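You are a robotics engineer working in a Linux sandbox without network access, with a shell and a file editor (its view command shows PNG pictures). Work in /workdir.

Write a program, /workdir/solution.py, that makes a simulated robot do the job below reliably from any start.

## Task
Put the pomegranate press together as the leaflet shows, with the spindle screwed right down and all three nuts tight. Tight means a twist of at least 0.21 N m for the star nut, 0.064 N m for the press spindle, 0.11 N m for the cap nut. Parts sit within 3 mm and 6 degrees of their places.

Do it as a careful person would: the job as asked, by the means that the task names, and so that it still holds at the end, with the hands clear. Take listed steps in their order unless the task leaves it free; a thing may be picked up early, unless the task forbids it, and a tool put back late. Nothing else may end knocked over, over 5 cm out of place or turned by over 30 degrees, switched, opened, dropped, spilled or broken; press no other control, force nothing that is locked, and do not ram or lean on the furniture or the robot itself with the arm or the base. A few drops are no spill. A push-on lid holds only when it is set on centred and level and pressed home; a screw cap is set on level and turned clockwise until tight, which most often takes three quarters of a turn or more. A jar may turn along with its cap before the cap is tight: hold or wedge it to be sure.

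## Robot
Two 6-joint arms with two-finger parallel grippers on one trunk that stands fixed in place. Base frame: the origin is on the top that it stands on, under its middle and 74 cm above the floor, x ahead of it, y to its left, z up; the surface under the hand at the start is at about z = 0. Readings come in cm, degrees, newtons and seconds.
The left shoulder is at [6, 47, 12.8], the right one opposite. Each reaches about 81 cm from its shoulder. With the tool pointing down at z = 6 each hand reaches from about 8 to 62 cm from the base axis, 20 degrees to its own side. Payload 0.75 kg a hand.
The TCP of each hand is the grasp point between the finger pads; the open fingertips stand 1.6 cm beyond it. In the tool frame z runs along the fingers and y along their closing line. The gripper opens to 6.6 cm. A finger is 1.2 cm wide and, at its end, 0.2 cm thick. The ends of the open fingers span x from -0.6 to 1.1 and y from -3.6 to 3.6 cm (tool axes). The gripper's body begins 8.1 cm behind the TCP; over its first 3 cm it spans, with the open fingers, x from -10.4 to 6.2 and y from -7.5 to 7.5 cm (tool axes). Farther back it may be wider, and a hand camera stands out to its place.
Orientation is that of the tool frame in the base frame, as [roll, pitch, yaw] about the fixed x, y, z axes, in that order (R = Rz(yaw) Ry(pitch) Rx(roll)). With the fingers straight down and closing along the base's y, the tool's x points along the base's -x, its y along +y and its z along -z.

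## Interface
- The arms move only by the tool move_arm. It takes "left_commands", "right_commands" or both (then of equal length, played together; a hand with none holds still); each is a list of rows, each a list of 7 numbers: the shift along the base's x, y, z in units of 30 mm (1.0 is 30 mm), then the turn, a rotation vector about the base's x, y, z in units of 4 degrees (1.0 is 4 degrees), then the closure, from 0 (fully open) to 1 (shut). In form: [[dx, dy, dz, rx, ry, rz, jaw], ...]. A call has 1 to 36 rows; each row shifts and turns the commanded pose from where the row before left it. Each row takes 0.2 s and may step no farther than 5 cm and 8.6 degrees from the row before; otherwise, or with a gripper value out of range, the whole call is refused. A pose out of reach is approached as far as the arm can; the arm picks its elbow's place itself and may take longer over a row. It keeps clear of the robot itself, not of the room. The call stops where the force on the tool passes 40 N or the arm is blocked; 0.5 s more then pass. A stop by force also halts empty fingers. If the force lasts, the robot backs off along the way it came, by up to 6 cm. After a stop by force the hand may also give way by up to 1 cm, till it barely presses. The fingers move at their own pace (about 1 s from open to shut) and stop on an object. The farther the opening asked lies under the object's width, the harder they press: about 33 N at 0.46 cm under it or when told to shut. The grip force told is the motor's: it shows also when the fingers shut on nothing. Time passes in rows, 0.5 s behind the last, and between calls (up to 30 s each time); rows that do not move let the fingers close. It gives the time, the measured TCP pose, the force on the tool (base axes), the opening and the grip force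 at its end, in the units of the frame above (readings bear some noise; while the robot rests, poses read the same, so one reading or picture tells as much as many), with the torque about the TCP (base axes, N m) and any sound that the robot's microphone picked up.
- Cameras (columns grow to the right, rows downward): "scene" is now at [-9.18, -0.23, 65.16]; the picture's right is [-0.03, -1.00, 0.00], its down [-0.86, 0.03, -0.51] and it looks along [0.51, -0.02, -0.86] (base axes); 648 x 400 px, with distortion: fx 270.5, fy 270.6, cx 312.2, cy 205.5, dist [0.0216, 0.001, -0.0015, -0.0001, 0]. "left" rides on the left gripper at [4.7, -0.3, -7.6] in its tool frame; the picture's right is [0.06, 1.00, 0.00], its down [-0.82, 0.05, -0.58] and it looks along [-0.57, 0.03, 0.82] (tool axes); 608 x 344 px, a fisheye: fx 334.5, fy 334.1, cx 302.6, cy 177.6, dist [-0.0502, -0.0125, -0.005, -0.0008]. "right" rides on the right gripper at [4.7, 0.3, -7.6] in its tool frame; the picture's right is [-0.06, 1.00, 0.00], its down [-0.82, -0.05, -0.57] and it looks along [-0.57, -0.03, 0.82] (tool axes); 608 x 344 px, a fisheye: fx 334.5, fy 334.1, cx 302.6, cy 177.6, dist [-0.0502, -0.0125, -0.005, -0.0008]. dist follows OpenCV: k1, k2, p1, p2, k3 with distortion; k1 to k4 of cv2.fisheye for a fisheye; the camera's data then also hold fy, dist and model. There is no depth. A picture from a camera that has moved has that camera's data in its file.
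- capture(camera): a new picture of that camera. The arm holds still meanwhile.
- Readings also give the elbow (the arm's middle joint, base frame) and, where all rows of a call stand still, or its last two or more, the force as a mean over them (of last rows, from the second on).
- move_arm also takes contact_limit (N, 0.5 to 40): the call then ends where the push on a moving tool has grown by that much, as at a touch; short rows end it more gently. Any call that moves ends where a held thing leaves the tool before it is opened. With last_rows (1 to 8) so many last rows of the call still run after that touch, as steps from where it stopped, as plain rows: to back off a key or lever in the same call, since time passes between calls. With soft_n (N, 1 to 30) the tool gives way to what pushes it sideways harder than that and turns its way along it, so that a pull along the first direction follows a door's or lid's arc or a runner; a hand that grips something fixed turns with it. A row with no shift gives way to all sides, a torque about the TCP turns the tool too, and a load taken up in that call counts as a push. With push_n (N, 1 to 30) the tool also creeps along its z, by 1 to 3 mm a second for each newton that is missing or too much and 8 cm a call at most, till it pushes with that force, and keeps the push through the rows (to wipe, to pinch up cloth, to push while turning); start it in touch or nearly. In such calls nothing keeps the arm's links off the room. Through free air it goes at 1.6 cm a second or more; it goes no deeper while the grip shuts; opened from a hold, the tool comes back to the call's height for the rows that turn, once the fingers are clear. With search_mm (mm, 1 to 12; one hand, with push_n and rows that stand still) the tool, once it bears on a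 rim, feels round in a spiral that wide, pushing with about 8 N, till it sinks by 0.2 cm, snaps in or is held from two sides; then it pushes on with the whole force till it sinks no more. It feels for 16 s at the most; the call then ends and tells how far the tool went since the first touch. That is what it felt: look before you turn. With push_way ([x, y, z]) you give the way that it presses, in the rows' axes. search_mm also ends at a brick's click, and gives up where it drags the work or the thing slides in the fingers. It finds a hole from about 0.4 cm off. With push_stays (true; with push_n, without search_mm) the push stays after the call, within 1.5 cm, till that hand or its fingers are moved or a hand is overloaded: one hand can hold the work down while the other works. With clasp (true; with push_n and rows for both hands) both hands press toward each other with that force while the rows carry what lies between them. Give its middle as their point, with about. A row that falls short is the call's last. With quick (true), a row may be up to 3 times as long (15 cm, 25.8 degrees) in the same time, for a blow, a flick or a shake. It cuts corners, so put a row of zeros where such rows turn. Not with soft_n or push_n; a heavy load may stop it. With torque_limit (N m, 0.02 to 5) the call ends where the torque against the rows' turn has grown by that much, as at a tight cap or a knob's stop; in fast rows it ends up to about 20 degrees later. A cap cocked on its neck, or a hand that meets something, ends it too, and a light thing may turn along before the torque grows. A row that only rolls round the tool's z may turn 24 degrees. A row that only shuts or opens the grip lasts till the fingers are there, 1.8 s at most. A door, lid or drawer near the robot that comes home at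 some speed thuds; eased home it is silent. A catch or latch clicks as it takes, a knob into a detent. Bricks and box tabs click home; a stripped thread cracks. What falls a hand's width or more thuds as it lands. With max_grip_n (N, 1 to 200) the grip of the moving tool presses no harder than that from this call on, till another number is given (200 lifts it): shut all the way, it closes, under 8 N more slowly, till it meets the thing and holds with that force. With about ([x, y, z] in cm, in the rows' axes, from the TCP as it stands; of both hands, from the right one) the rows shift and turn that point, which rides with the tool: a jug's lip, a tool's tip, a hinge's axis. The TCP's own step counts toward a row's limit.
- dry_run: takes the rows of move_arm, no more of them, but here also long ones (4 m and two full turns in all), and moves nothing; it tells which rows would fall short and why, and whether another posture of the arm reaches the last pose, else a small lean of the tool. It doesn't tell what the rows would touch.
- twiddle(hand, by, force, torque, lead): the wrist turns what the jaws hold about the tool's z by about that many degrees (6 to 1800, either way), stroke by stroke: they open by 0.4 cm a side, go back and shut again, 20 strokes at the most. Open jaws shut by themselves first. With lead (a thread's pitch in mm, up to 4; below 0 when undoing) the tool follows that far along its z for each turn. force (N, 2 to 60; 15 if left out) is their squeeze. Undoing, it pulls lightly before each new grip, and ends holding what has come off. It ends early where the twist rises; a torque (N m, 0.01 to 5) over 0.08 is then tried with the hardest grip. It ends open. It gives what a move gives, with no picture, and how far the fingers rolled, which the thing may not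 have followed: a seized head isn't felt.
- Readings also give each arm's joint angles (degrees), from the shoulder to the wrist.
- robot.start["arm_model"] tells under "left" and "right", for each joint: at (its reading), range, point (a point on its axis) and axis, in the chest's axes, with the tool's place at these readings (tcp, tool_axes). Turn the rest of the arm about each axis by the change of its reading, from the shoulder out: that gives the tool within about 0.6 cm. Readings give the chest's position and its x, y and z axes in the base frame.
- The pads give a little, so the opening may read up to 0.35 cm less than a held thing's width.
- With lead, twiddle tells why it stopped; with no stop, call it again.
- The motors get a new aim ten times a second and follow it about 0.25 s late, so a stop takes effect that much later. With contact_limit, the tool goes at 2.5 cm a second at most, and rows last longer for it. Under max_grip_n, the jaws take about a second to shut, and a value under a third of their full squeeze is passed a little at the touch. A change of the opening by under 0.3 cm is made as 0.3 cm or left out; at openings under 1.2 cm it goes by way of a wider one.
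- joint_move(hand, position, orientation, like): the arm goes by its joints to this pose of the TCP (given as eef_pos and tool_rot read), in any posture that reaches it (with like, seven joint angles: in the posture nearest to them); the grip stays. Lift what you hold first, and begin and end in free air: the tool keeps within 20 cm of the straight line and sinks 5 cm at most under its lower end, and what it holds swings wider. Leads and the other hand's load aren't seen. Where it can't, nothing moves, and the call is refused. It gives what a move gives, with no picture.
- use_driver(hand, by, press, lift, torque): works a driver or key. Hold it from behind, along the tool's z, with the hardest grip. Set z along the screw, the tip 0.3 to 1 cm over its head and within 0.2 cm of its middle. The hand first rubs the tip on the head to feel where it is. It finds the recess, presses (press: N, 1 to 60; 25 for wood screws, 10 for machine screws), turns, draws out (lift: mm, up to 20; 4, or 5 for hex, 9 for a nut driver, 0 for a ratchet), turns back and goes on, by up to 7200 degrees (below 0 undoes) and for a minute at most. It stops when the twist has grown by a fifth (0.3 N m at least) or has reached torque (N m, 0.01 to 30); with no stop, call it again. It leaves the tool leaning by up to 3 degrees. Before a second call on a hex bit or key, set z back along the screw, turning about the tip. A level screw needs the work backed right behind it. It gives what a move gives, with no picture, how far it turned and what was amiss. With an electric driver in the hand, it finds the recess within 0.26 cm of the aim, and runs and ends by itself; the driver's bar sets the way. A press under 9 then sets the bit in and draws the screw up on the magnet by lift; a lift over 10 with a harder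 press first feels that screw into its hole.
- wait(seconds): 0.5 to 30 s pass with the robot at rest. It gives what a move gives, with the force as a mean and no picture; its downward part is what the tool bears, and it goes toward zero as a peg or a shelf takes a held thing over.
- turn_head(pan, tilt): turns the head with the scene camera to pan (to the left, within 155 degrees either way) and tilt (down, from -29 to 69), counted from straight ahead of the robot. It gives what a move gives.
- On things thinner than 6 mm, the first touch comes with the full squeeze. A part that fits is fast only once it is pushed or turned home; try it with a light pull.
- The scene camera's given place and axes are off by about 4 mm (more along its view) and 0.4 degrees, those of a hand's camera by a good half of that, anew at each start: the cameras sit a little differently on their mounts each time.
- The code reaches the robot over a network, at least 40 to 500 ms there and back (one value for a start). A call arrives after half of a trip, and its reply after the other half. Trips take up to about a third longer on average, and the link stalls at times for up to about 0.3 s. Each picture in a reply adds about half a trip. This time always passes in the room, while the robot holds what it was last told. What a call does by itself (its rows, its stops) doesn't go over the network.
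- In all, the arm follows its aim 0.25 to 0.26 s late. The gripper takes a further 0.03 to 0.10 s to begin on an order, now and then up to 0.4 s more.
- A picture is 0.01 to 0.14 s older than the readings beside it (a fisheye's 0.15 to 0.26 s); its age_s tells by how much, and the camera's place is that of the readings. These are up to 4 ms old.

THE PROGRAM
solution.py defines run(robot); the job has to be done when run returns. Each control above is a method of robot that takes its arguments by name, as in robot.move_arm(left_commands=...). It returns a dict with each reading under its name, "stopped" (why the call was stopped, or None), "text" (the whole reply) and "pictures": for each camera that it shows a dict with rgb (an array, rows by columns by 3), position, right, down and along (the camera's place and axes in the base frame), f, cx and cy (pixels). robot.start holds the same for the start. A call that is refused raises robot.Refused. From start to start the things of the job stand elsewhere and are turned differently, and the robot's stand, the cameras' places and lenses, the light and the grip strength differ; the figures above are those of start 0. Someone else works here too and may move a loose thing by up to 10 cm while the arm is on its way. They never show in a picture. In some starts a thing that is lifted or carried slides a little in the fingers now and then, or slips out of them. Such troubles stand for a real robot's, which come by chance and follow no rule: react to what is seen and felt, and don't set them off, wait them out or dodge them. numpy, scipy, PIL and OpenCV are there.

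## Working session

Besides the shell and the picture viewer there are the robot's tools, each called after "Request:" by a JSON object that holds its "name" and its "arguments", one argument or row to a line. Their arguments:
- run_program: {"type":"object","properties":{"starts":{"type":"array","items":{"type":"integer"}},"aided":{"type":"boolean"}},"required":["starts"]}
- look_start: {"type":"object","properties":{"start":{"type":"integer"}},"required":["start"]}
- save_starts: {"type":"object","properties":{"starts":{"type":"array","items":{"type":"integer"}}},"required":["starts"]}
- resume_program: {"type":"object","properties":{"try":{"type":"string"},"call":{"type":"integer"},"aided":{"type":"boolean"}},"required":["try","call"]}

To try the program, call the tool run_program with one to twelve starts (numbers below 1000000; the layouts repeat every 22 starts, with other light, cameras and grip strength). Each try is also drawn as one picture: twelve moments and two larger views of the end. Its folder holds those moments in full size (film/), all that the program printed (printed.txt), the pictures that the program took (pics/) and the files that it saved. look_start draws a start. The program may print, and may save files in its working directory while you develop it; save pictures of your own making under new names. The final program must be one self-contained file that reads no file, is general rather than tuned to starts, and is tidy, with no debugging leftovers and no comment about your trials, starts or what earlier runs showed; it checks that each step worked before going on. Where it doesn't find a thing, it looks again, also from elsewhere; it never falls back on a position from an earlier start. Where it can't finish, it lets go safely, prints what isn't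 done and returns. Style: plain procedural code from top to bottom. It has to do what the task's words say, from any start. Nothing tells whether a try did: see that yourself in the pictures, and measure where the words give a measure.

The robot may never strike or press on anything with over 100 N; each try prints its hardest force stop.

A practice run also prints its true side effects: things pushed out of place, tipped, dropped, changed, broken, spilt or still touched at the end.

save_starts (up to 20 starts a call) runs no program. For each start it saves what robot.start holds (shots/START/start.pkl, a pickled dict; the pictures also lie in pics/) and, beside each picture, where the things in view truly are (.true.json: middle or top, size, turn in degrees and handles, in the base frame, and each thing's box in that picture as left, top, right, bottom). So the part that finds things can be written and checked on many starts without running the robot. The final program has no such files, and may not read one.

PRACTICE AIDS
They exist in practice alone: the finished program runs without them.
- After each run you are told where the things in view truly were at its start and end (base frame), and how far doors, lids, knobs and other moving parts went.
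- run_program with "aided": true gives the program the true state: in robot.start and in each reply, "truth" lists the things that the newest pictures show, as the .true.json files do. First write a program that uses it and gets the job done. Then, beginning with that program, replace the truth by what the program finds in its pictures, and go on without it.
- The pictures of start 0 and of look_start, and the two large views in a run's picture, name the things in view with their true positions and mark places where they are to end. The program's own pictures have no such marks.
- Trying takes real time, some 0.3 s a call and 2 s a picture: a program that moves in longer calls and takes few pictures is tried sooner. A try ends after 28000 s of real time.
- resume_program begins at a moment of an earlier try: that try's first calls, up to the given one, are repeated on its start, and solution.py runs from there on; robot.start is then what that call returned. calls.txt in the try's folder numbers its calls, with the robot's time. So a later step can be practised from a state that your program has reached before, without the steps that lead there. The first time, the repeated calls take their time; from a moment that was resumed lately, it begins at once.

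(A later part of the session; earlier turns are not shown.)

```bash
cd /workdir; cat src/l_move.py src/m_run.py
```

```text
from k_put import *
# ---------------------------------------------------------------- moving things on the table


def free_places(job, things, places, margin):
    """Those of the places (moves of the things) that keep this far from all else, with the room that is left."""
    others = [other for other in job.things.values() if other.seen and not any(other is thing for thing in things)
              and not any(other is arm.load for arm in job.arms.values())]
    posts = np.array(ROBOT_POSTS + job.clutter + [post for other in others for post in posts_of(other)])
    own = np.array([post for thing in things for post in posts_of(thing)])
    found = []
    for move in places:
        xy = apply(move, own[:, :3] * (1, 1, 0))[:, :2]
        gap = (norm(xy[:, None] - posts[:, :2]) - posts[:, 2] - own[:, 2:3]).min()
        gap = min(gap, (xy[:, 1] - own[:, 2]).min() - job.edge)
        if gap > margin:
            found.append((gap, move))
    return found


def strain(T, arms):
    """How far a place is from the distance at which each of these arms works best."""
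    return max(abs(norm((T[:3, 3] - SHOULDER[arm.side])[:2]) - 36) - 3 * (arm.side == "left") for arm in arms)


def table_places(job, thing, arms):
    """Free places on the table for the part, those that suit these arms best first."""
    rest = LOOKS[thing.kind].rest if thing.lying else np.eye(4)
    model = frame(rest, shape=thing.shape)
    turns = range(0, 360, 30) if tilt_of(rest) > 45 or is_keyed(thing) else (0,)
    moves = [flat(x, y, 0, turn) for x in np.arange(10, 46, 1.5) for y in np.arange(-48, 19, 1.5) for turn in turns]
    thing.seen = False
    places = free_places(job, [model], [move for move in moves if strain(move, arms) < 30], 1.0)
    thing.seen = True
    places.sort(key=lambda place: strain(place[1], arms) - 2.5 * min(place[0], 4))
    places = [move @ rest for _, move in places]
    return places[:12] + places[12:300:7]


def put_grasp(thing, grasp):
    """A washer is let go with the fingertips on the table, however it sits between them."""
    spec = PARTS["loose washer"]
    return grasp_pose(spec, spec.grips[0], 0) if thing.kind == "washer" else grasp


def put_choice(job, arm, thing, grasp, place):
    """The best way to stand the part at a place with this grasp: (ease, the part's pose)."""
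    room, grasp = surroundings(job, arm, [thing], thing.spec.opening, load=False), put_grasp(thing, grasp)
    poses = [place @ spin(turn) for turn in range(0, 360, 360 if is_keyed(thing) else 15 if thing.lying else 30)]
    floor = -0.5 if arm.load is thing else 0.0
    return best_of([(ease(arm, room, [raised(T @ grasp, h) for h in (0, 3, 7)], floor), T) for T in poses])


def leans_to_move(thing):
    """Leans of the tool against the part's axis. One that has tipped over is taken so that it can be stood up."""
    if thing.lying and tilt_of(LOOKS[thing.kind].rest) > 45:
        return 90, -90, 70, -70, 110, -110, 130, -130, 50, -50
    if tilt_of(thing.T) > 25:
        return [sign * (tilt_of(thing.T) / 2 + more) for more in (0, 6, -6, 14, -14) for sign in (1, -1)]
    return 0, 10, 20, -10, 30, -20, 40, -30


def choose_handover(job, giver, thing, spec):
    """A pose for the giver to take the part, and a place on the table from which the right arm can put it on."""
    taker, leans = job.arms["right"], leans_to_move(thing)
    picks = [(*best_of(pick_choices(job, giver, thing, spec, grasp_pose(spec, grip, lean), thing.T)), rank)
             for rank, lean in enumerate(leans) for grip in spec.grips]
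    picks = sorted([(score * 0.9 ** rank, T) for score, T, rank in picks if score > 0], key=lambda pick: -pick[0])[:12]
    choices = []
    for place in table_places(job, thing, [giver, taker]) if picks else []:
        ways = [(min(score, put), T, there) for score, T in picks
                for put, there in [put_choice(job, giver, thing, inv(thing.T) @ T, place)]]
        score, T, there = best_of(ways)
        if score > 0:
            choices.append((min(score, choose_grasp(job, taker, thing, there)[0]), (spec, T, there)))
            if choices[-1][0] > 2.2 - 0.05 * len(choices):
                break
    return best_of(choices)


def put_pose(arm, place):
    return place @ put_grasp(arm.load, inv(in_hand(arm)))


def set_down(job, arm, place):
    """Stands the held part on the table at this pose and lets go of it."""
    thing = arm.load
    travel(job, arm, raised(put_pose(arm, place), 4))
    measure_held(arm, hand_view(job, arm), True)
    goal = put_pose(arm, place)
    settle(job, arm, raised(goal, 1.2), tolerance=0.3)
    slide(job, arm, raised(goal, -0.35), 0.3, free=False)
    relax(job, arm)
    thing.T, thing.parent, arm.load = shifted(place, (world(thing) - place)[:3, 3] * (1, 1, 0)), None, None
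    set_gap(job, arm, thing.spec.opening)
    rise(job, arm, 3)


def put_aside(job, arm):
    """Puts the held part down on some free place: as it should stand if that can be done, else as it is held."""
    rise(job, arm, 3)
    thing, room = arm.load, surroundings(job, arm)
    places = table_places(job, thing, [arm])
    for place in places + [resting(thing.shape, world(thing), place[:2, 3]) for place in places]:
        score, place = put_choice(job, arm, thing, inv(in_hand(arm)), place)
        if score > 1 and plan(arm, room, raised(put_pose(arm, place), 4), 0.9):
            return set_down(job, arm, place)
    raise Trouble(f"there is no place to put the {thing.name} down")


def base_strain(T):
    """By how much a base at T is too far off for the right arm to screw its parts on."""
    away = norm(apply(T, [(RODS[0], 0, 0), (RODS[1], 0, 0), (0, 0, 0)])[:, :2] - SHOULDER["right"][:2])
    return (away - (51.5, 51.5, 48.5)).max()


def towed(T, rod, pull):
    """The pose of a base at T once it is drawn by a rod. It swings round behind that rod like a trailer."""
    for step in [pull / 6] * 6:
        hitch = apply(T, (rod, 0, 0))
        lever = hitch - apply(T, (0, -2.5, 0))
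        turn = np.degrees(np.cross(lever, step)[2] / (lever @ lever + 56)) if rod else 0
        T = pose(hitch + step) @ spin(turn) @ pose(-hitch) @ T
    return T


def drag_grasps(job):
    """The opening and, for each rod, the holds that slide the base. The bar, once it is on, counts as rod 0."""
    if is_loose(job.things["bar"]):
        ways = list(itertools.product(((9.5, 35), (9.5, -35), (11, 20), (13, 0)), range(0, 360, 15)))
        return 3.2, {rod: [grasp_pose(PARTS["tube"], (rod, 0, z, azimuth), lean) for (z, lean), azimuth in ways]
                     for rod in RODS}
    ways = itertools.product((0, -3.9, 3.9), (0, 180), (0, 15, -15, 30, -30))
    return 5.2, {0: [grasp_pose(PARTS["bar"], (x, 0, 17.0, azimuth), lean) for x, azimuth, lean in ways]}


def clear_above(T):
    return raised(T, max(22 - T[2, 3], 6))


def choose_drag(job, arm):
    """An opening, a rod, a pose for the tool on it, and a pull that brings the base within easy reach; or None."""
    base, drags = job.things["base"], []
    opening, grasps = drag_grasps(job)
    for rod, pull in itertools.product(grasps, lattice((-14, 6), (-14, 6), (0, 0), 1)):
        goal = towed(base.T, rod, pull)
        if base_strain(goal) < -0.7:
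            for gap, move in free_places(job, with_parts(job, base), [goal @ inv(base.T)], 0.3):
                drags.append((norm((goal - base.T)[:3, 3]) + abs(yaw_of(move)) / 6 - min(gap, 2.5), rod, pull, move))
    room = surroundings(job, arm, [job.things["bar"]] * (0 in grasps), opening)
    far = surroundings(job, arm, with_parts(job, base), opening)
    for _, rod, pull, move in sorted(drags, key=lambda drag: drag[0])[:25]:
        choices = []
        for T in base.T @ grasps[rod]:
            score, end = ease(arm, room, [T, raised(T, 4), clear_above(T)]), shifted(T, pull)
            if score > 0 and ease(arm, far, [end]) > 0 and clearance(room, inv(move) @ end) > 0.3:
                choices.append((score + abs(T[:3, 1] @ unit(pull)) - 0.2 * T[2, 3], T))
        if choices:
            return opening, rod, best_of(choices)[1], pull
    return None


def draw_base_near(job, arm, leeway):
    """Slides the base nearer where it stands too far off by more than the leeway."""
    base = job.things["base"]
    for _ in range(3):
        drag = base_strain(base.T) > leeway and choose_drag(job, arm)
        if not drag:
            return
        opening, rod, T, pull = drag
        grasp = inv(base.T) @ T
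        set_gap(job, arm, opening)
        travel(job, arm, clear_above(T))
        if measure_base(job, arm, hand_view(job, arm), 0.7) < POOR_MATCH:
            raise Trouble("the base is not where it was seen")
        T = base.T @ grasp
        slide(job, arm, T, 0.6)
        settle(job, arm, T, tolerance=0.15)
        set_gap(job, arm, 0)
        slide(job, arm, shifted(T, pull + 0.5 * unit(pull)), 0.2)
        relax(job, arm)
        print('  dragged', rod, pull, as_six(base.T)[[0, 1, 5]], end=' ')  #DBG
        base.T = towed(base.T, rod, (hand_pose(arm) - T)[:3, 3] * (1, 1, 0))
        set_gap(job, arm, opening)
        rise(job, arm, (clear_above(T) - T)[2, 3])
        print(as_six(base.T)[[0, 1, 5]], end=' ')  #DBG
        match = follow_base(job, hand_view(job, arm), 2.5, range(-20, 21, 4))
        print(round(match, 2), as_six(base.T)[[0, 1, 5]], base_strain(base.T))  #DBG
        if match < 0.25:
            raise Trouble("the base is not where it was drawn")
from l_move import *
# ---------------------------------------------------------------- the job

STEPS = ["cup", "catcher", "pan", "disc", "basket", "plunger", "tube 1", "tube 2", "bar", "washer 1", "washer 2",
         "star 1", "star 2", "spindle", "grip", "cap"]


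def new_thing(name, holder):
    kind = name.split()[0]
    thing = frame(flat(100, 0), shape=SHAPES[kind])
    vars(thing).update(name=name, kind=kind, number=int(name.endswith("2")), holder=holder, seen=False, measured=False,
                       racked=kind in ("tube", "washer"), fallen=False, hemmed_in=0.0, not_at=[], failed=[], done=False)
    return thing


def new_job(robot):
    base = new_thing("base", None)
    things = {"base": base, **{name: new_thing(name, base) for name in ["leaflet", "rack"] + STEPS}}
    return Record(robot=robot, reply=robot.start, arms={side: new_arm(robot.start, side) for side in SHOULDER},
                  things=things, clutter=[(35, 0, 70, ROD_TOP)], head_shift=np.zeros(3), edge=0.0, wall=66.0)


def look_round(job):
    """Takes both arms out of the way and finds what is on the table."""
    for arm in job.arms.values():
        park(job, arm)
    for pan in (-30, 20, 0):
        if pan == 0 or not all(job.things[kind].seen for kind in LARGE):
            survey(job, head_view(job, pan))
    print('  survey', job.scores, [name for name, thing in job.things.items() if not thing.seen])  #DBG


def align_head(job, first):
    """Corrects the head's camera, which saw the base at this pose, by the arm's measure of it. Gives a new view."""
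    base = job.things["base"]
    park(job, job.arms["right"])
    view, measured, base.T = head_view(job), base.T, first
    follow_base(job, view, 11, range(-24, 25, 6))
    print('  head again', (base.T - first)[:2, 3], (measured - base.T)[:2, 3])  #DBG
    if norm((base.T - first)[:2, 3]) > 1:
        raise Trouble("the base has been moved")
    shift, base.T = (measured - base.T)[:3, 3] * (1, 1, 0), measured
    job.head_shift += shift
    for other in [view.camera] + [thing for thing in job.things.values() if thing is not base and thing.seen]:
        other.T = shifted(other.T, shift)
    return view


def get_ready(job):
    """Finds everything, and calibrates the right arm and the head's camera on the base."""
    base, right = job.things["base"], job.arms["right"]
    for arm in job.arms.values():
        if not arm.aim_known:
            regain_aim(job, arm)
        park(job, arm)
    survey(job, head_view(job))
    if not all(job.things[kind].seen for kind in ("base", "leaflet", "rack")):
        look_round(job)
    if not base.seen:
        raise Trouble("the base is not to be seen")
    print('  survey', job.scores, [name for name, thing in job.things.items() if not thing.seen])  #DBG
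    calibrate_mount(job, right)
    first = base.T
    calibrate_arm(job, right, base, 7)
    view = align_head(job, first)
    sweep(job, [job.things[name] for name in STEPS], 5)
    park(job, job.arms["left"])
    map_clutter(job, view)


def find(job, thing):
    """Looks for a part that has not been seen yet, or was not where it had been."""
    if thing.kind != "spindle":
        look_round(job)
    sweep(job, [thing], 28)
    if not thing.seen:
        thing.not_at.clear()
        raise Trouble(f"the {thing.name} is not to be found")
    look_round(job)


def move_aside(job, thing, score):
    """Takes the part to a place on the table where the right hand gets a better hold of it, if there is one."""
    right, left = job.arms["right"], job.arms["left"]
    park(job, right)
    giver = left if thing.T[1, 3] > -10 else right
    if not giver.calibrated:
        calibrate_mount(job, giver)
        base, place = thing.holder, thing.holder.T
        plain = not (thing.lying or thing.fallen or thing.kind == "washer") and thing.T[2, 3] < 0.5
        calibrate_arm(job, giver, thing if plain else base, 5)
        base.T = place
    holds = [thing.spec] + [BY_THE_SHAFT] * (thing.kind == "spindle")
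    better, way = best_of([choose_handover(job, giver, thing, spec) for spec in holds])
    print('  handover', giver.side, round(better, 2), way and (way[0].width, way[2][:2, 3]))  #DBG
    if better > max(score, 0):
        spec, T, place = way
        take(job, giver, thing, spec, T)
        set_down(job, giver, place)
        set_goal(thing)
        park(job, left)


def fetch(job, arm, thing):
    """Gets the part into the hand, so that it can be put on its seat."""
    if not thing.seen:
        find(job, thing)
    if thing.fallen:
        examine(job, thing)
    set_goal(thing)
    job.clutter = [post for post in job.clutter if norm(post[:2] - middle_of(thing.shape, thing.T)[:2]) > 5]
    score, T = choose_grasp(job, arm, thing, thing.T)
    print('  grasp', round(score, 2))  #DBG
    if score < 0.6:
        move_aside(job, thing, score)
        score, T = choose_grasp(job, arm, thing, thing.T)
    if score <= 0:
        raise no_hold(thing)
    take(job, arm, thing, thing.spec, T)


def take_off(job, arm, thing):
    """Takes a part that is in the way off the base again, and stands it on the table."""
    thing.T, thing.parent, thing.measured, thing.done = world(thing), None, True, False
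    fetch(job, arm, thing)
    free_hands(job)


def fit_part(job, thing):
    """Goes on with a part from wherever it is now: on the table or on its seat."""
    arm, catcher, pan = job.arms["right"], job.things["catcher"], job.things["pan"]
    draw_base_near(job, arm, 0)
    if is_loose(thing):
        if thing is catcher and pan.seen and world(pan)[2, 3] > 3:
            take_off(job, arm, pan)
        fetch(job, arm, thing)
        put_on(job, arm)
    check_seated(job, arm, thing)
    if thing is pan and catcher.done:
        check_seated(job, arm, catcher)
    if thing.kind in THREADS:
        screw_down(job, arm, thing)
    thing.done = True


def free_hands(job):
    """Stands whatever is still held on the table, and takes the hands away."""
    for arm in job.arms.values():
        if arm.load is not None:
            put_aside(job, arm)
        elif arm.jaw == 1:
            set_gap(job, arm, min(arm.gap + 1.2, FULL_GAP))
        if clearance(surroundings(job, arm), hand_pose(arm)) < 0.5:
            rise(job, arm, 3.5)
        park(job, arm)


def keep_trying(job, step, *arguments):
    """Does a step, and after trouble begins it afresh. False if it does not work."""
    for attempt in range(10):
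        try:
            if attempt:
                free_hands(job)
                look_round(job)
            step(job, *arguments)
            return True
        except Trouble as trouble:
            print(f"Trouble: {trouble}.")
            debug_trouble(job, *arguments)  #DBG
    return False


def left_over(job):
    return [name for name in STEPS if not job.things[name].done]


def run(robot):
    job = new_job(robot)
    if keep_trying(job, get_ready):
        mark(job, 'ready')  #DBG
        for _ in range(len(STEPS) + 6):
            step = left_over(job)[:1]  #DBG
            if not left_over(job) or not keep_trying(job, fit_part, job.things[left_over(job)[0]]):
                break
            mark(job, step[0])  #DBG
    keep_trying(job, free_hands)
    print("Not fitted: " + ", ".join(left_over(job)) + "." if left_over(job) else "The press is put together.")
```

```bash
cd /workdir; cat src/f_room.py src/g_move.py
```

```text
from c_arm import *
from d_fit import *
from e_parts import *
# ---------------------------------------------------------------- keeping clear of things

ROBOT_POSTS = [(0, 0, 6.5, 4), (-2, 0, 5, 70), (6, 47, 11.3, 15), (6, -47, 11.3, 15), (6, 47, 8, 18), (6, -47, 8, 18),
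               (-8, 47, 10, 8), (-8, -47, 10, 8)]
CRUISE = 8.0


def lattice(x, y, z, step):
    axes = [np.linspace(a, b, int(np.ceil(abs(b - a) / step)) + 1) for a, b in (x, y, z)]
    return np.stack(np.meshgrid(*axes), -1).reshape(-1, 3)


def balls(points, radius):
    """Rows of x, y, z, the reach sideways and the reach downward."""
    return np.c_[points, np.full((len(points), 2), radius)]


HAND_BODY = np.vstack([balls(lattice((-2, 2), (-6.5, 6.5), (-10.5, -9.1), 1.7), 1.1),
                       balls(lattice((-9, -3), (-1, 1), (-14, -10.9), 2.0), 1.5),
                       balls(lattice((3.6, 5.4), (-0.5, 0.5), (-9, -7.4), 1.0), 1.1),
                       balls(lattice((0, 0), (0, 0), (-21, -13), 2.7), 4.0)])
FINGER = balls(np.vstack([lattice((0.02 - 0.36 * back, 0.95 + 0.2 * back), (0.12, 0.12 + 0.43 * min(back, 7)),
                                  (1.55 - back, 1.55 - back), 0.5 + 0.15 * back)
                          for back in (0, 0.6, 1.3, 2.1, 3, 4, 5.2, 6.5, 8)]), 0.15)


def hand_balls(gap):
    finger = FINGER + (0, gap / 2, 0, 0, 0)
    return np.vstack([HAND_BODY, finger, finger * (1, -1, 1, 1, 1)])


def balls_along(T, distances, radius):
    return balls(apply(T, np.outer(distances, UP)), radius)


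def link_balls(side, q):
    upper, fore, _ = arm_links(side, q)
    return np.r_[balls_along(upper, (12, 18, 24, 30.6), 3.6), balls_along(fore, (6, 12, 18, 24, 30), 3.6)]


def posts_of(thing):
    """Upright cylinders (x, y, radius, top) that enclose the thing."""
    T = world(thing)
    if tilt_of(T) < 20:
        return [(*apply(T, (x, y, top))[:2], radius, T[2, 3] + top) for x, y, radius, top in thing.shape.posts]
    return [(x, y, max(r0, r1), z + max(r0, r1)) for _, _, r0, z0, r1, z1 in thing.shape.skins if z1 > z0
            for x, y, z in apply(T, np.outer(np.linspace(z0 + 0.3, z1 - 0.3, int(z1 - z0) + 2), UP))]


def with_parts(job, holder):
    return [holder] + [thing for thing in job.things.values() if thing.parent is holder]


def in_hand(arm):
    return inv(arm.hand.T) @ world(arm.load)


def load_balls(arm):
    shape, held = arm.load.shape, in_hand(arm)
    if tilt_of(world(arm.load)) > 20:
        return balls(apply(held, shape.corners), 0.3)
    return np.array([(*apply(held, (x, y, 0)), radius, 0.1) for x, y, radius, _ in shape.posts])


def surroundings(job, arm, ignore=(), gap=None, load=True):
    """What the arm has to keep clear of, and the hand with whatever it carries."""
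    carried = [other.load for other in job.arms.values()]
    posts = ROBOT_POSTS + [post for thing in job.things.values() if thing.seen
                           and not any(thing is other for other in [*ignore, *carried]) for post in posts_of(thing)]
    other = job.arms["left" if arm.side == "right" else "right"]
    hand = hand_balls(arm.gap if gap is None else gap)
    if load and arm.load is not None:
        hand = np.r_[hand, load_balls(arm)]
    other_arm = np.r_[link_balls(other.side, other.q), balls_along(hand_pose(other), (-2, -9, -16), 8)]
    return Record(posts=np.array(posts + job.clutter), leaflet=job.things["leaflet"], wall=job.wall, hand=hand,
                  side=arm.side, other=other_arm)


def clearance(room, T, floor=-9.0):
    """The least distance between the arm, with its tool at T, and its surroundings or a floor at this height."""
    q = inverse(room.side, T)
    if q is None:
        return -9.0
    moving = np.r_[np.c_[apply(T, room.hand[:, :3]), room.hand[:, 3:]], link_balls(room.side, q)[4:]]
    x, y, z, radius, drop = moving.T
    low = z - drop
    posts = room.posts[room.posts[:, 3] > low.min() - 6]
    posts = posts[norm(posts[:, :2] - T[:2, 3]) - posts[:, 2] < norm(moving[:, :2] - T[:2, 3]).max() + 8]
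    gaps = np.maximum(np.hypot(x[:, None] - posts[:, 0], y[:, None] - posts[:, 1]) - posts[:, 2] - radius[:, None],
                      low[:, None] - posts[:, 3])
    deep, aside, _ = apply(inv(room.leaflet.T), moving[:, :3]).T
    leaflet = np.max([0.5 * z - 0.866 * deep, np.abs(aside) - LEAFLET[1], z - LEAFLET[2]], axis=0) - radius
    coarse = moving[radius > 1]
    arms = norm(coarse[:, None, :3] - room.other[:, :3]) - coarse[:, 3:4] - room.other[:, 3] - 2
    return float(min(gaps.min(initial=10.0), leaflet.min(), (room.wall - x - radius).min(), low.min() - floor,
                     low[drop > 1].min() - 0.5, arms.min()))


def joint_path(a, b):
    steps = max(np.abs(b - a) / (3, 3, 3, 6, 5, 6.5))
    return list(np.linspace(a, b, int(np.ceil(steps)) + 1)[1:])


def line_path(arm, start, goal, step=1.0):
    """Motor angles along a straight line of the tool, or None where the arm can't follow it."""
    turn = rotvec(goal @ inv(start))
    count = max(1, int(np.ceil(max(norm(goal[:3, 3] - start[:3, 3]) / step, norm(turn) / 4))))
    path = [motor_angles(arm, pose(start[:3, 3] + (goal - start)[:3, 3] * t, rot(turn * t) @ start[:3, :3]))
            for t in np.arange(1, count + 1) / count]
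    if any(q is None for q in path) or not within_limits(path[-1]) or np.abs(np.diff(path, axis=0)).max(initial=0) > 40:
        return None
    return path


def is_free(arm, room, path, margin):
    order = sorted(range(len(path)), key=lambda k: k % 4)
    return all(clearance(room, true_pose(arm, path[k]), CRUISE - margin) > margin for k in order)


def ways_out(arm, room, T, margin):
    """Short paths from T up into free air, each a list of motor angles that begins at T."""
    first = motor_angles(arm, T)
    inward = unit((SHOULDER[arm.side] - T[:3, 3]) * (1, 1, 0))
    ways = [[first]] if is_free(arm, room, [first], margin) else []
    usual = [(0, direction) for direction in (UP, -T[:3, 2], unit(UP + 0.5 * inward), unit(UP + 1.5 * inward))]
    for lift, direction in usual + [(lift, unit((*xy, 1.2))) for lift in (3, 9) for xy in circle(1, 6)]:
        if lift and len(ways) > 2:
            break
        way, least, kept = [first], clearance(room, T), -6
        for distance in np.arange(1.5, 27, 1.5):
            step = shifted(T, UP * min(distance, lift) + direction * max(distance - lift, 0))
            q = motor_angles(arm, step)
            room_left = clearance(room, step) if within_limits(q, -1.5) else -9
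            if room_left < min(margin, least - 0.15):
                break
            way, least = way + [q], max(least, room_left)
            if distance >= kept + 6 and is_free(arm, room, [q], margin):
                ways.append(way)
                kept = distance
    return sorted(ways, key=len)


def detours(a, b):
    """Pairs of postures by way of which an arm can get from a to b: over things, or round in front of the trunk."""
    high = [[np.array([q[0], shoulder, elbow, 0, pitch, q[5]]) for q in (a, b)]
            for shoulder, elbow, pitch in ((-15, 85, 105), (-30, 90, 100), (0, 70, 90))]
    return high + [[q * (share, 1, 1, 1, 1, 1) for q in (a, b)] for share in (0.88, 0.75)]


def plan(arm, room, goal, margin=1.8):
    """Motor angles that take the tool to the goal without touching anything, or None."""
    if not within_limits(motor_angles(arm, goal)):
        return None
    outs, ins = ways_out(arm, room, hand_pose(arm), margin), ways_out(arm, room, goal, margin)
    pairs = sorted(((a, b) for a in outs for b in ins), key=lambda pair: len(pair[0]) + len(pair[1]))
    for out, back in pairs[:30] + pairs[30::3]:
        middle = joint_path(out[-1], back[-1])
        if is_free(arm, room, middle, margin):
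            return out[1:] + middle + back[-2::-1]
    for out, back in pairs[::-7][:8]:
        for first, second in detours(out[-1], back[-1]):
            middle = joint_path(out[-1], first) + joint_path(first, second) + joint_path(second, back[-1])
            if is_free(arm, room, middle, margin):
                return out[1:] + middle + back[-2::-1]
    return None
from f_room import *
# ---------------------------------------------------------------- moving the arms

FULL_GAP = 6.6
JOINT_PLAY = np.array([0.1, 1.0, 0.4, 0.13, 0.18, 0.16])
BEARS_WEIGHT = np.array([0, 1, 1, 0, 0, 0])
MISS_WEIGHTS = np.array([1, 1, 0.3, 0.02, 0.02, 0.1])


class Trouble(Exception):
    """A step did not work; the job goes on by trying it afresh."""


def new_arm(start, side):
    T = read_pose(start, side)
    return Record(side=side, q=inverse(side, T, np.inf), hand=frame(T), aim=T, aim_known=False,
                  jaw=0.0, gap=start[side + "_finger_gap"], load=None, load_gap=0.0,
                  errors=np.zeros(12), mount=inv(T) @ camera_pose(start["pictures"][side]), calibrated=False,
                  sag=np.array([0, 0.8, 0.3, 0, 0, 0]), play=JOINT_PLAY.copy())


def is_keyed(thing):
    return thing.kind in ("pan", "bar")


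def may_lie_askew(thing):
    return thing.kind not in ("spindle", "washer")


def turn_on_seat(thing):
    turn = yaw_of(inv(thing.holder.T) @ world(thing))
    return round(turn / thing.spec.turn) * thing.spec.turn if is_keyed(thing) else turn


def is_over_seat(thing):
    return norm((inv(thing.holder.T) @ world(thing))[:2, 3] - thing.seat[:2]) < 0.8


def put_on_seat(thing):
    thing.T, thing.parent = raised(flat(*thing.seat, turn_on_seat(thing)), thing.spec.slack), thing.holder


def command(job, name, **arguments):
    """Calls the robot and takes over its readings."""
    try:
        job.reply = getattr(job.robot, name)(**arguments)
    except job.robot.Refused as refusal:
        raise Trouble(f"{name} was refused: {refusal}")
    for side, arm in job.arms.items():
        arm.q = inverse(side, read_pose(job.reply, side), np.inf)
        arm.gap = job.reply[side + "_finger_gap"]
        arm.hand.T = hand_pose(arm)
    for arm in job.arms.values():
        if arm.load is not None and (arm.gap < 0.5 * arm.load_gap or "left the tool" in (job.reply["stopped"] or "")):
            raise lose_load(arm)
    return job.reply


def lose_load(arm):
    """A part that slips out over its seat is looked for there first."""
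    thing, arm.load = arm.load, None
    if is_over_seat(thing):
        put_on_seat(thing)
    else:
        thing.T, thing.parent, thing.seen = flat(*world(thing)[:2, 3]), None, False
        thing.fallen = may_lie_askew(thing)
    lose_aim(arm)
    return Trouble(f"the {thing.name} slipped out of the fingers")


def lose_aim(arm):
    """The robot has chosen its commanded pose itself; it lies near the pose that was reached."""
    arm.aim, arm.aim_known = forward(arm.side, arm.q - np.maximum(arm.sag - arm.play, 0) * BEARS_WEIGHT), False


def regain_aim(job, arm):
    """Gives the arm a known commanded pose again, with its elbow clearly bent upward. Only in free air."""
    bend = max(20 - arm.q[2], 0) * np.array([0, -0.5, 1, 0, -0.5, 0])
    q = np.clip(arm.q + bend - arm.sag * BEARS_WEIGHT, JOINT_LOW, JOINT_HIGH)
    aim, like = forward(arm.side, q), np.array(job.reply[arm.side + "_joint angles"], float)
    angles, like[[1, 3, 5]] = Rotation.from_matrix(aim[:3, :3]).as_euler("xyz", degrees=True), q[[1, 2, 4]]
    try:
        command(job, "joint_move", hand=arm.side, position=aim[:3, 3].tolist(), orientation=angles.tolist(),
                like=like.tolist())
    except Trouble:
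        return
    arm.aim, arm.aim_known, arm.sag = aim, True, arm.sag * BEARS_WEIGHT


def play(job, arm, rows, **options):
    """False if the robot stopped or fell short."""
    for k in range(0, len(rows), 36):
        reply = command(job, "move_arm", **{arm.side + "_commands": rows[k:k + 36]}, **options)
        if reply["stopped"] or "short" in reply["text"]:
            lose_aim(arm)
            return False
    return True


def send(job, arm, poses, **options):
    """Plays these commanded poses."""
    rows = []
    for T in poses:
        shift, turn = (T - arm.aim)[:3, 3], rotvec(T @ inv(arm.aim))
        parts = int(max(norm(shift) / 4.8, norm(turn) / 8.3)) + 1
        rows += [[*map(float, np.r_[shift / 3, turn / 4] / parts), float(arm.jaw)]] * parts
        arm.aim = T
    return play(job, arm, rows, **options)


def roll(job, arm, degrees, **options):
    """Turns the tool about its own axis. Above zero screws in."""
    count = int(abs(degrees) / (23 if arm.aim_known else 8.3)) + 1
    row = [0.0, 0.0, 0.0, *map(float, arm.aim[:3, 2] * degrees / count / 4), float(arm.jaw)]
    arm.aim = arm.aim @ spin(degrees)
    return play(job, arm, [row] * count, **options)


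def follow(job, arm, path, free=True, **options):
    """Drives through the motor angles, aiming beyond them by what each joint's friction holds back."""
    ways = [np.zeros(6)]
    for step in np.diff([arm.q] + path, axis=0):
        ways.append(np.clip(ways[-1] + step / 0.04, -1, 1))
    aims = [q - arm.sag + way * arm.play for q, way in zip([arm.q] + path, [ways[1], *ways[1:]])]
    aims += [aims[-1]] * 2 + [path[-1] - arm.sag] * free
    done = send(job, arm, [forward(arm.side, q) for q in aims], **options)
    if done and free:
        surprise = (arm.q - path[-1]) * (np.abs(ways[-1]) == 1)
        arm.sag += surprise * np.maximum(0.6 * BEARS_WEIGHT, 0.1 if arm.aim_known else 0.5)
        arm.play -= surprise * ways[-1] * (0.05 + 0.15 * BEARS_WEIGHT)
        arm.play = np.clip(arm.play, 0.4 * JOINT_PLAY, 2.5 * JOINT_PLAY)
    return done


def relax(job, arm):
    """Aims at the middle of the joints' play, so that the arm neither presses nor creeps."""
    send(job, arm, [forward(arm.side, arm.q - arm.sag)])


def miss(arm, goal, point=(0, 0, 0), q=None):
    now = true_pose(arm, arm.q if q is None else q)
    return np.r_[apply(goal, point) - apply(now, point), rotvec(goal @ inv(now))]


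def fine_step(arm, goal, point):
    """The turns of the shoulder and the wrist that bring a point of the tool to its place nearby.

    The friction of the waist and the elbow would throw the point sideways, so they rest."""
    fine, step = [1, 3, 4, 5], np.zeros(6)
    for _ in range(2):
        error = miss(arm, goal, point, arm.q + step)
        J = np.array([error - miss(arm, goal, point, arm.q + step + np.eye(6)[j] * 0.1) for j in fine]) / 0.1
        step[fine] += np.linalg.lstsq(J.T * MISS_WEIGHTS[:, None], error * MISS_WEIGHTS, rcond=0.02)[0]
    return step


def settle(job, arm, goal, point=(0, 0, 0), tolerance=0.05):
    """Brings a point of the tool to its place."""
    for attempt in range(7):
        error = miss(arm, goal, point)
        if norm(error * MISS_WEIGHTS) < tolerance * max(1, 0.35 * attempt):
            return True
        if norm(error[:2]) > 0.3 or abs(error[2]) > 0.6 or norm(error[3:5]) > 0.8:
            q = motor_angles(arm, goal)
        else:
            step = fine_step(arm, goal, point)
            q = arm.q + np.clip(step, -1, 1) * (np.abs(step) > (0, 0.1, 0, 0.05, 0.05, 0.15))
        if q is None or not follow(job, arm, [q]):
            break
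    return False


def slide(job, arm, goal, step=1.0, **options):
    """A straight move of the tool."""
    path = line_path(arm, hand_pose(arm), goal, step)
    if path is None:
        raise Trouble("a straight move is out of reach")
    return follow(job, arm, path, **options)


def travel(job, arm, goal):
    """A move through free air, round whatever is in the way."""
    for _ in range(3):
        room = surroundings(job, arm)
        drifted = not arm.aim_known or norm(arm.sag * (1 - BEARS_WEIGHT)) > 0.3
        if drifted and clearance(room, hand_pose(arm)) > 2.0:
            regain_aim(job, arm)
        margins = (1.8, 0.9) if arm.calibrated else (3.5, 2.5)
        path = plan(arm, room, goal, margins[0]) or plan(arm, room, goal, margins[1])
        if path is None:
            break
        if follow(job, arm, path):
            return
    raise Trouble("no free way to a pose")


def approach(job, arm, goal):
    """A straight move where that is free, else one round what is in the way."""
    room, path = surroundings(job, arm), line_path(arm, hand_pose(arm), goal)
    if path is not None and all(clearance(room, true_pose(arm, q)) > 0.4 for q in path):
        follow(job, arm, path)
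    else:
        travel(job, arm, goal)


def rise(job, arm, height):
    """Lifts the tool straight up, as far as it reaches."""
    goal = raised(hand_pose(arm), height)
    while line_path(arm, hand_pose(arm), goal) is None and miss(arm, goal)[2] > 0.5:
        goal = raised(goal, -0.3)
    for _ in range(3):
        slide(job, arm, goal, 0.6)
        if miss(arm, goal)[2] < 0.4:
            break


def park(job, arm):
    sign = np.sign(SHOULDER[arm.side][1])
    goal = tool_pose((27, 54 * sign, 27), 18 * sign)
    if norm(miss(arm, goal)[:3]) > 3:
        travel(job, arm, goal)


def set_gap(job, arm, gap, force=200):
    if gap == FULL_GAP and arm.jaw == 0:
        return
    arm.jaw = float(np.clip(1 - gap / FULL_GAP, 0, 1))
    for _ in range(4):
        before = arm.gap
        send(job, arm, [arm.aim] * 2, max_grip_n=force)
        if abs(arm.gap - gap) < 0.12 or abs(arm.gap - before) < 0.03:
            break
```

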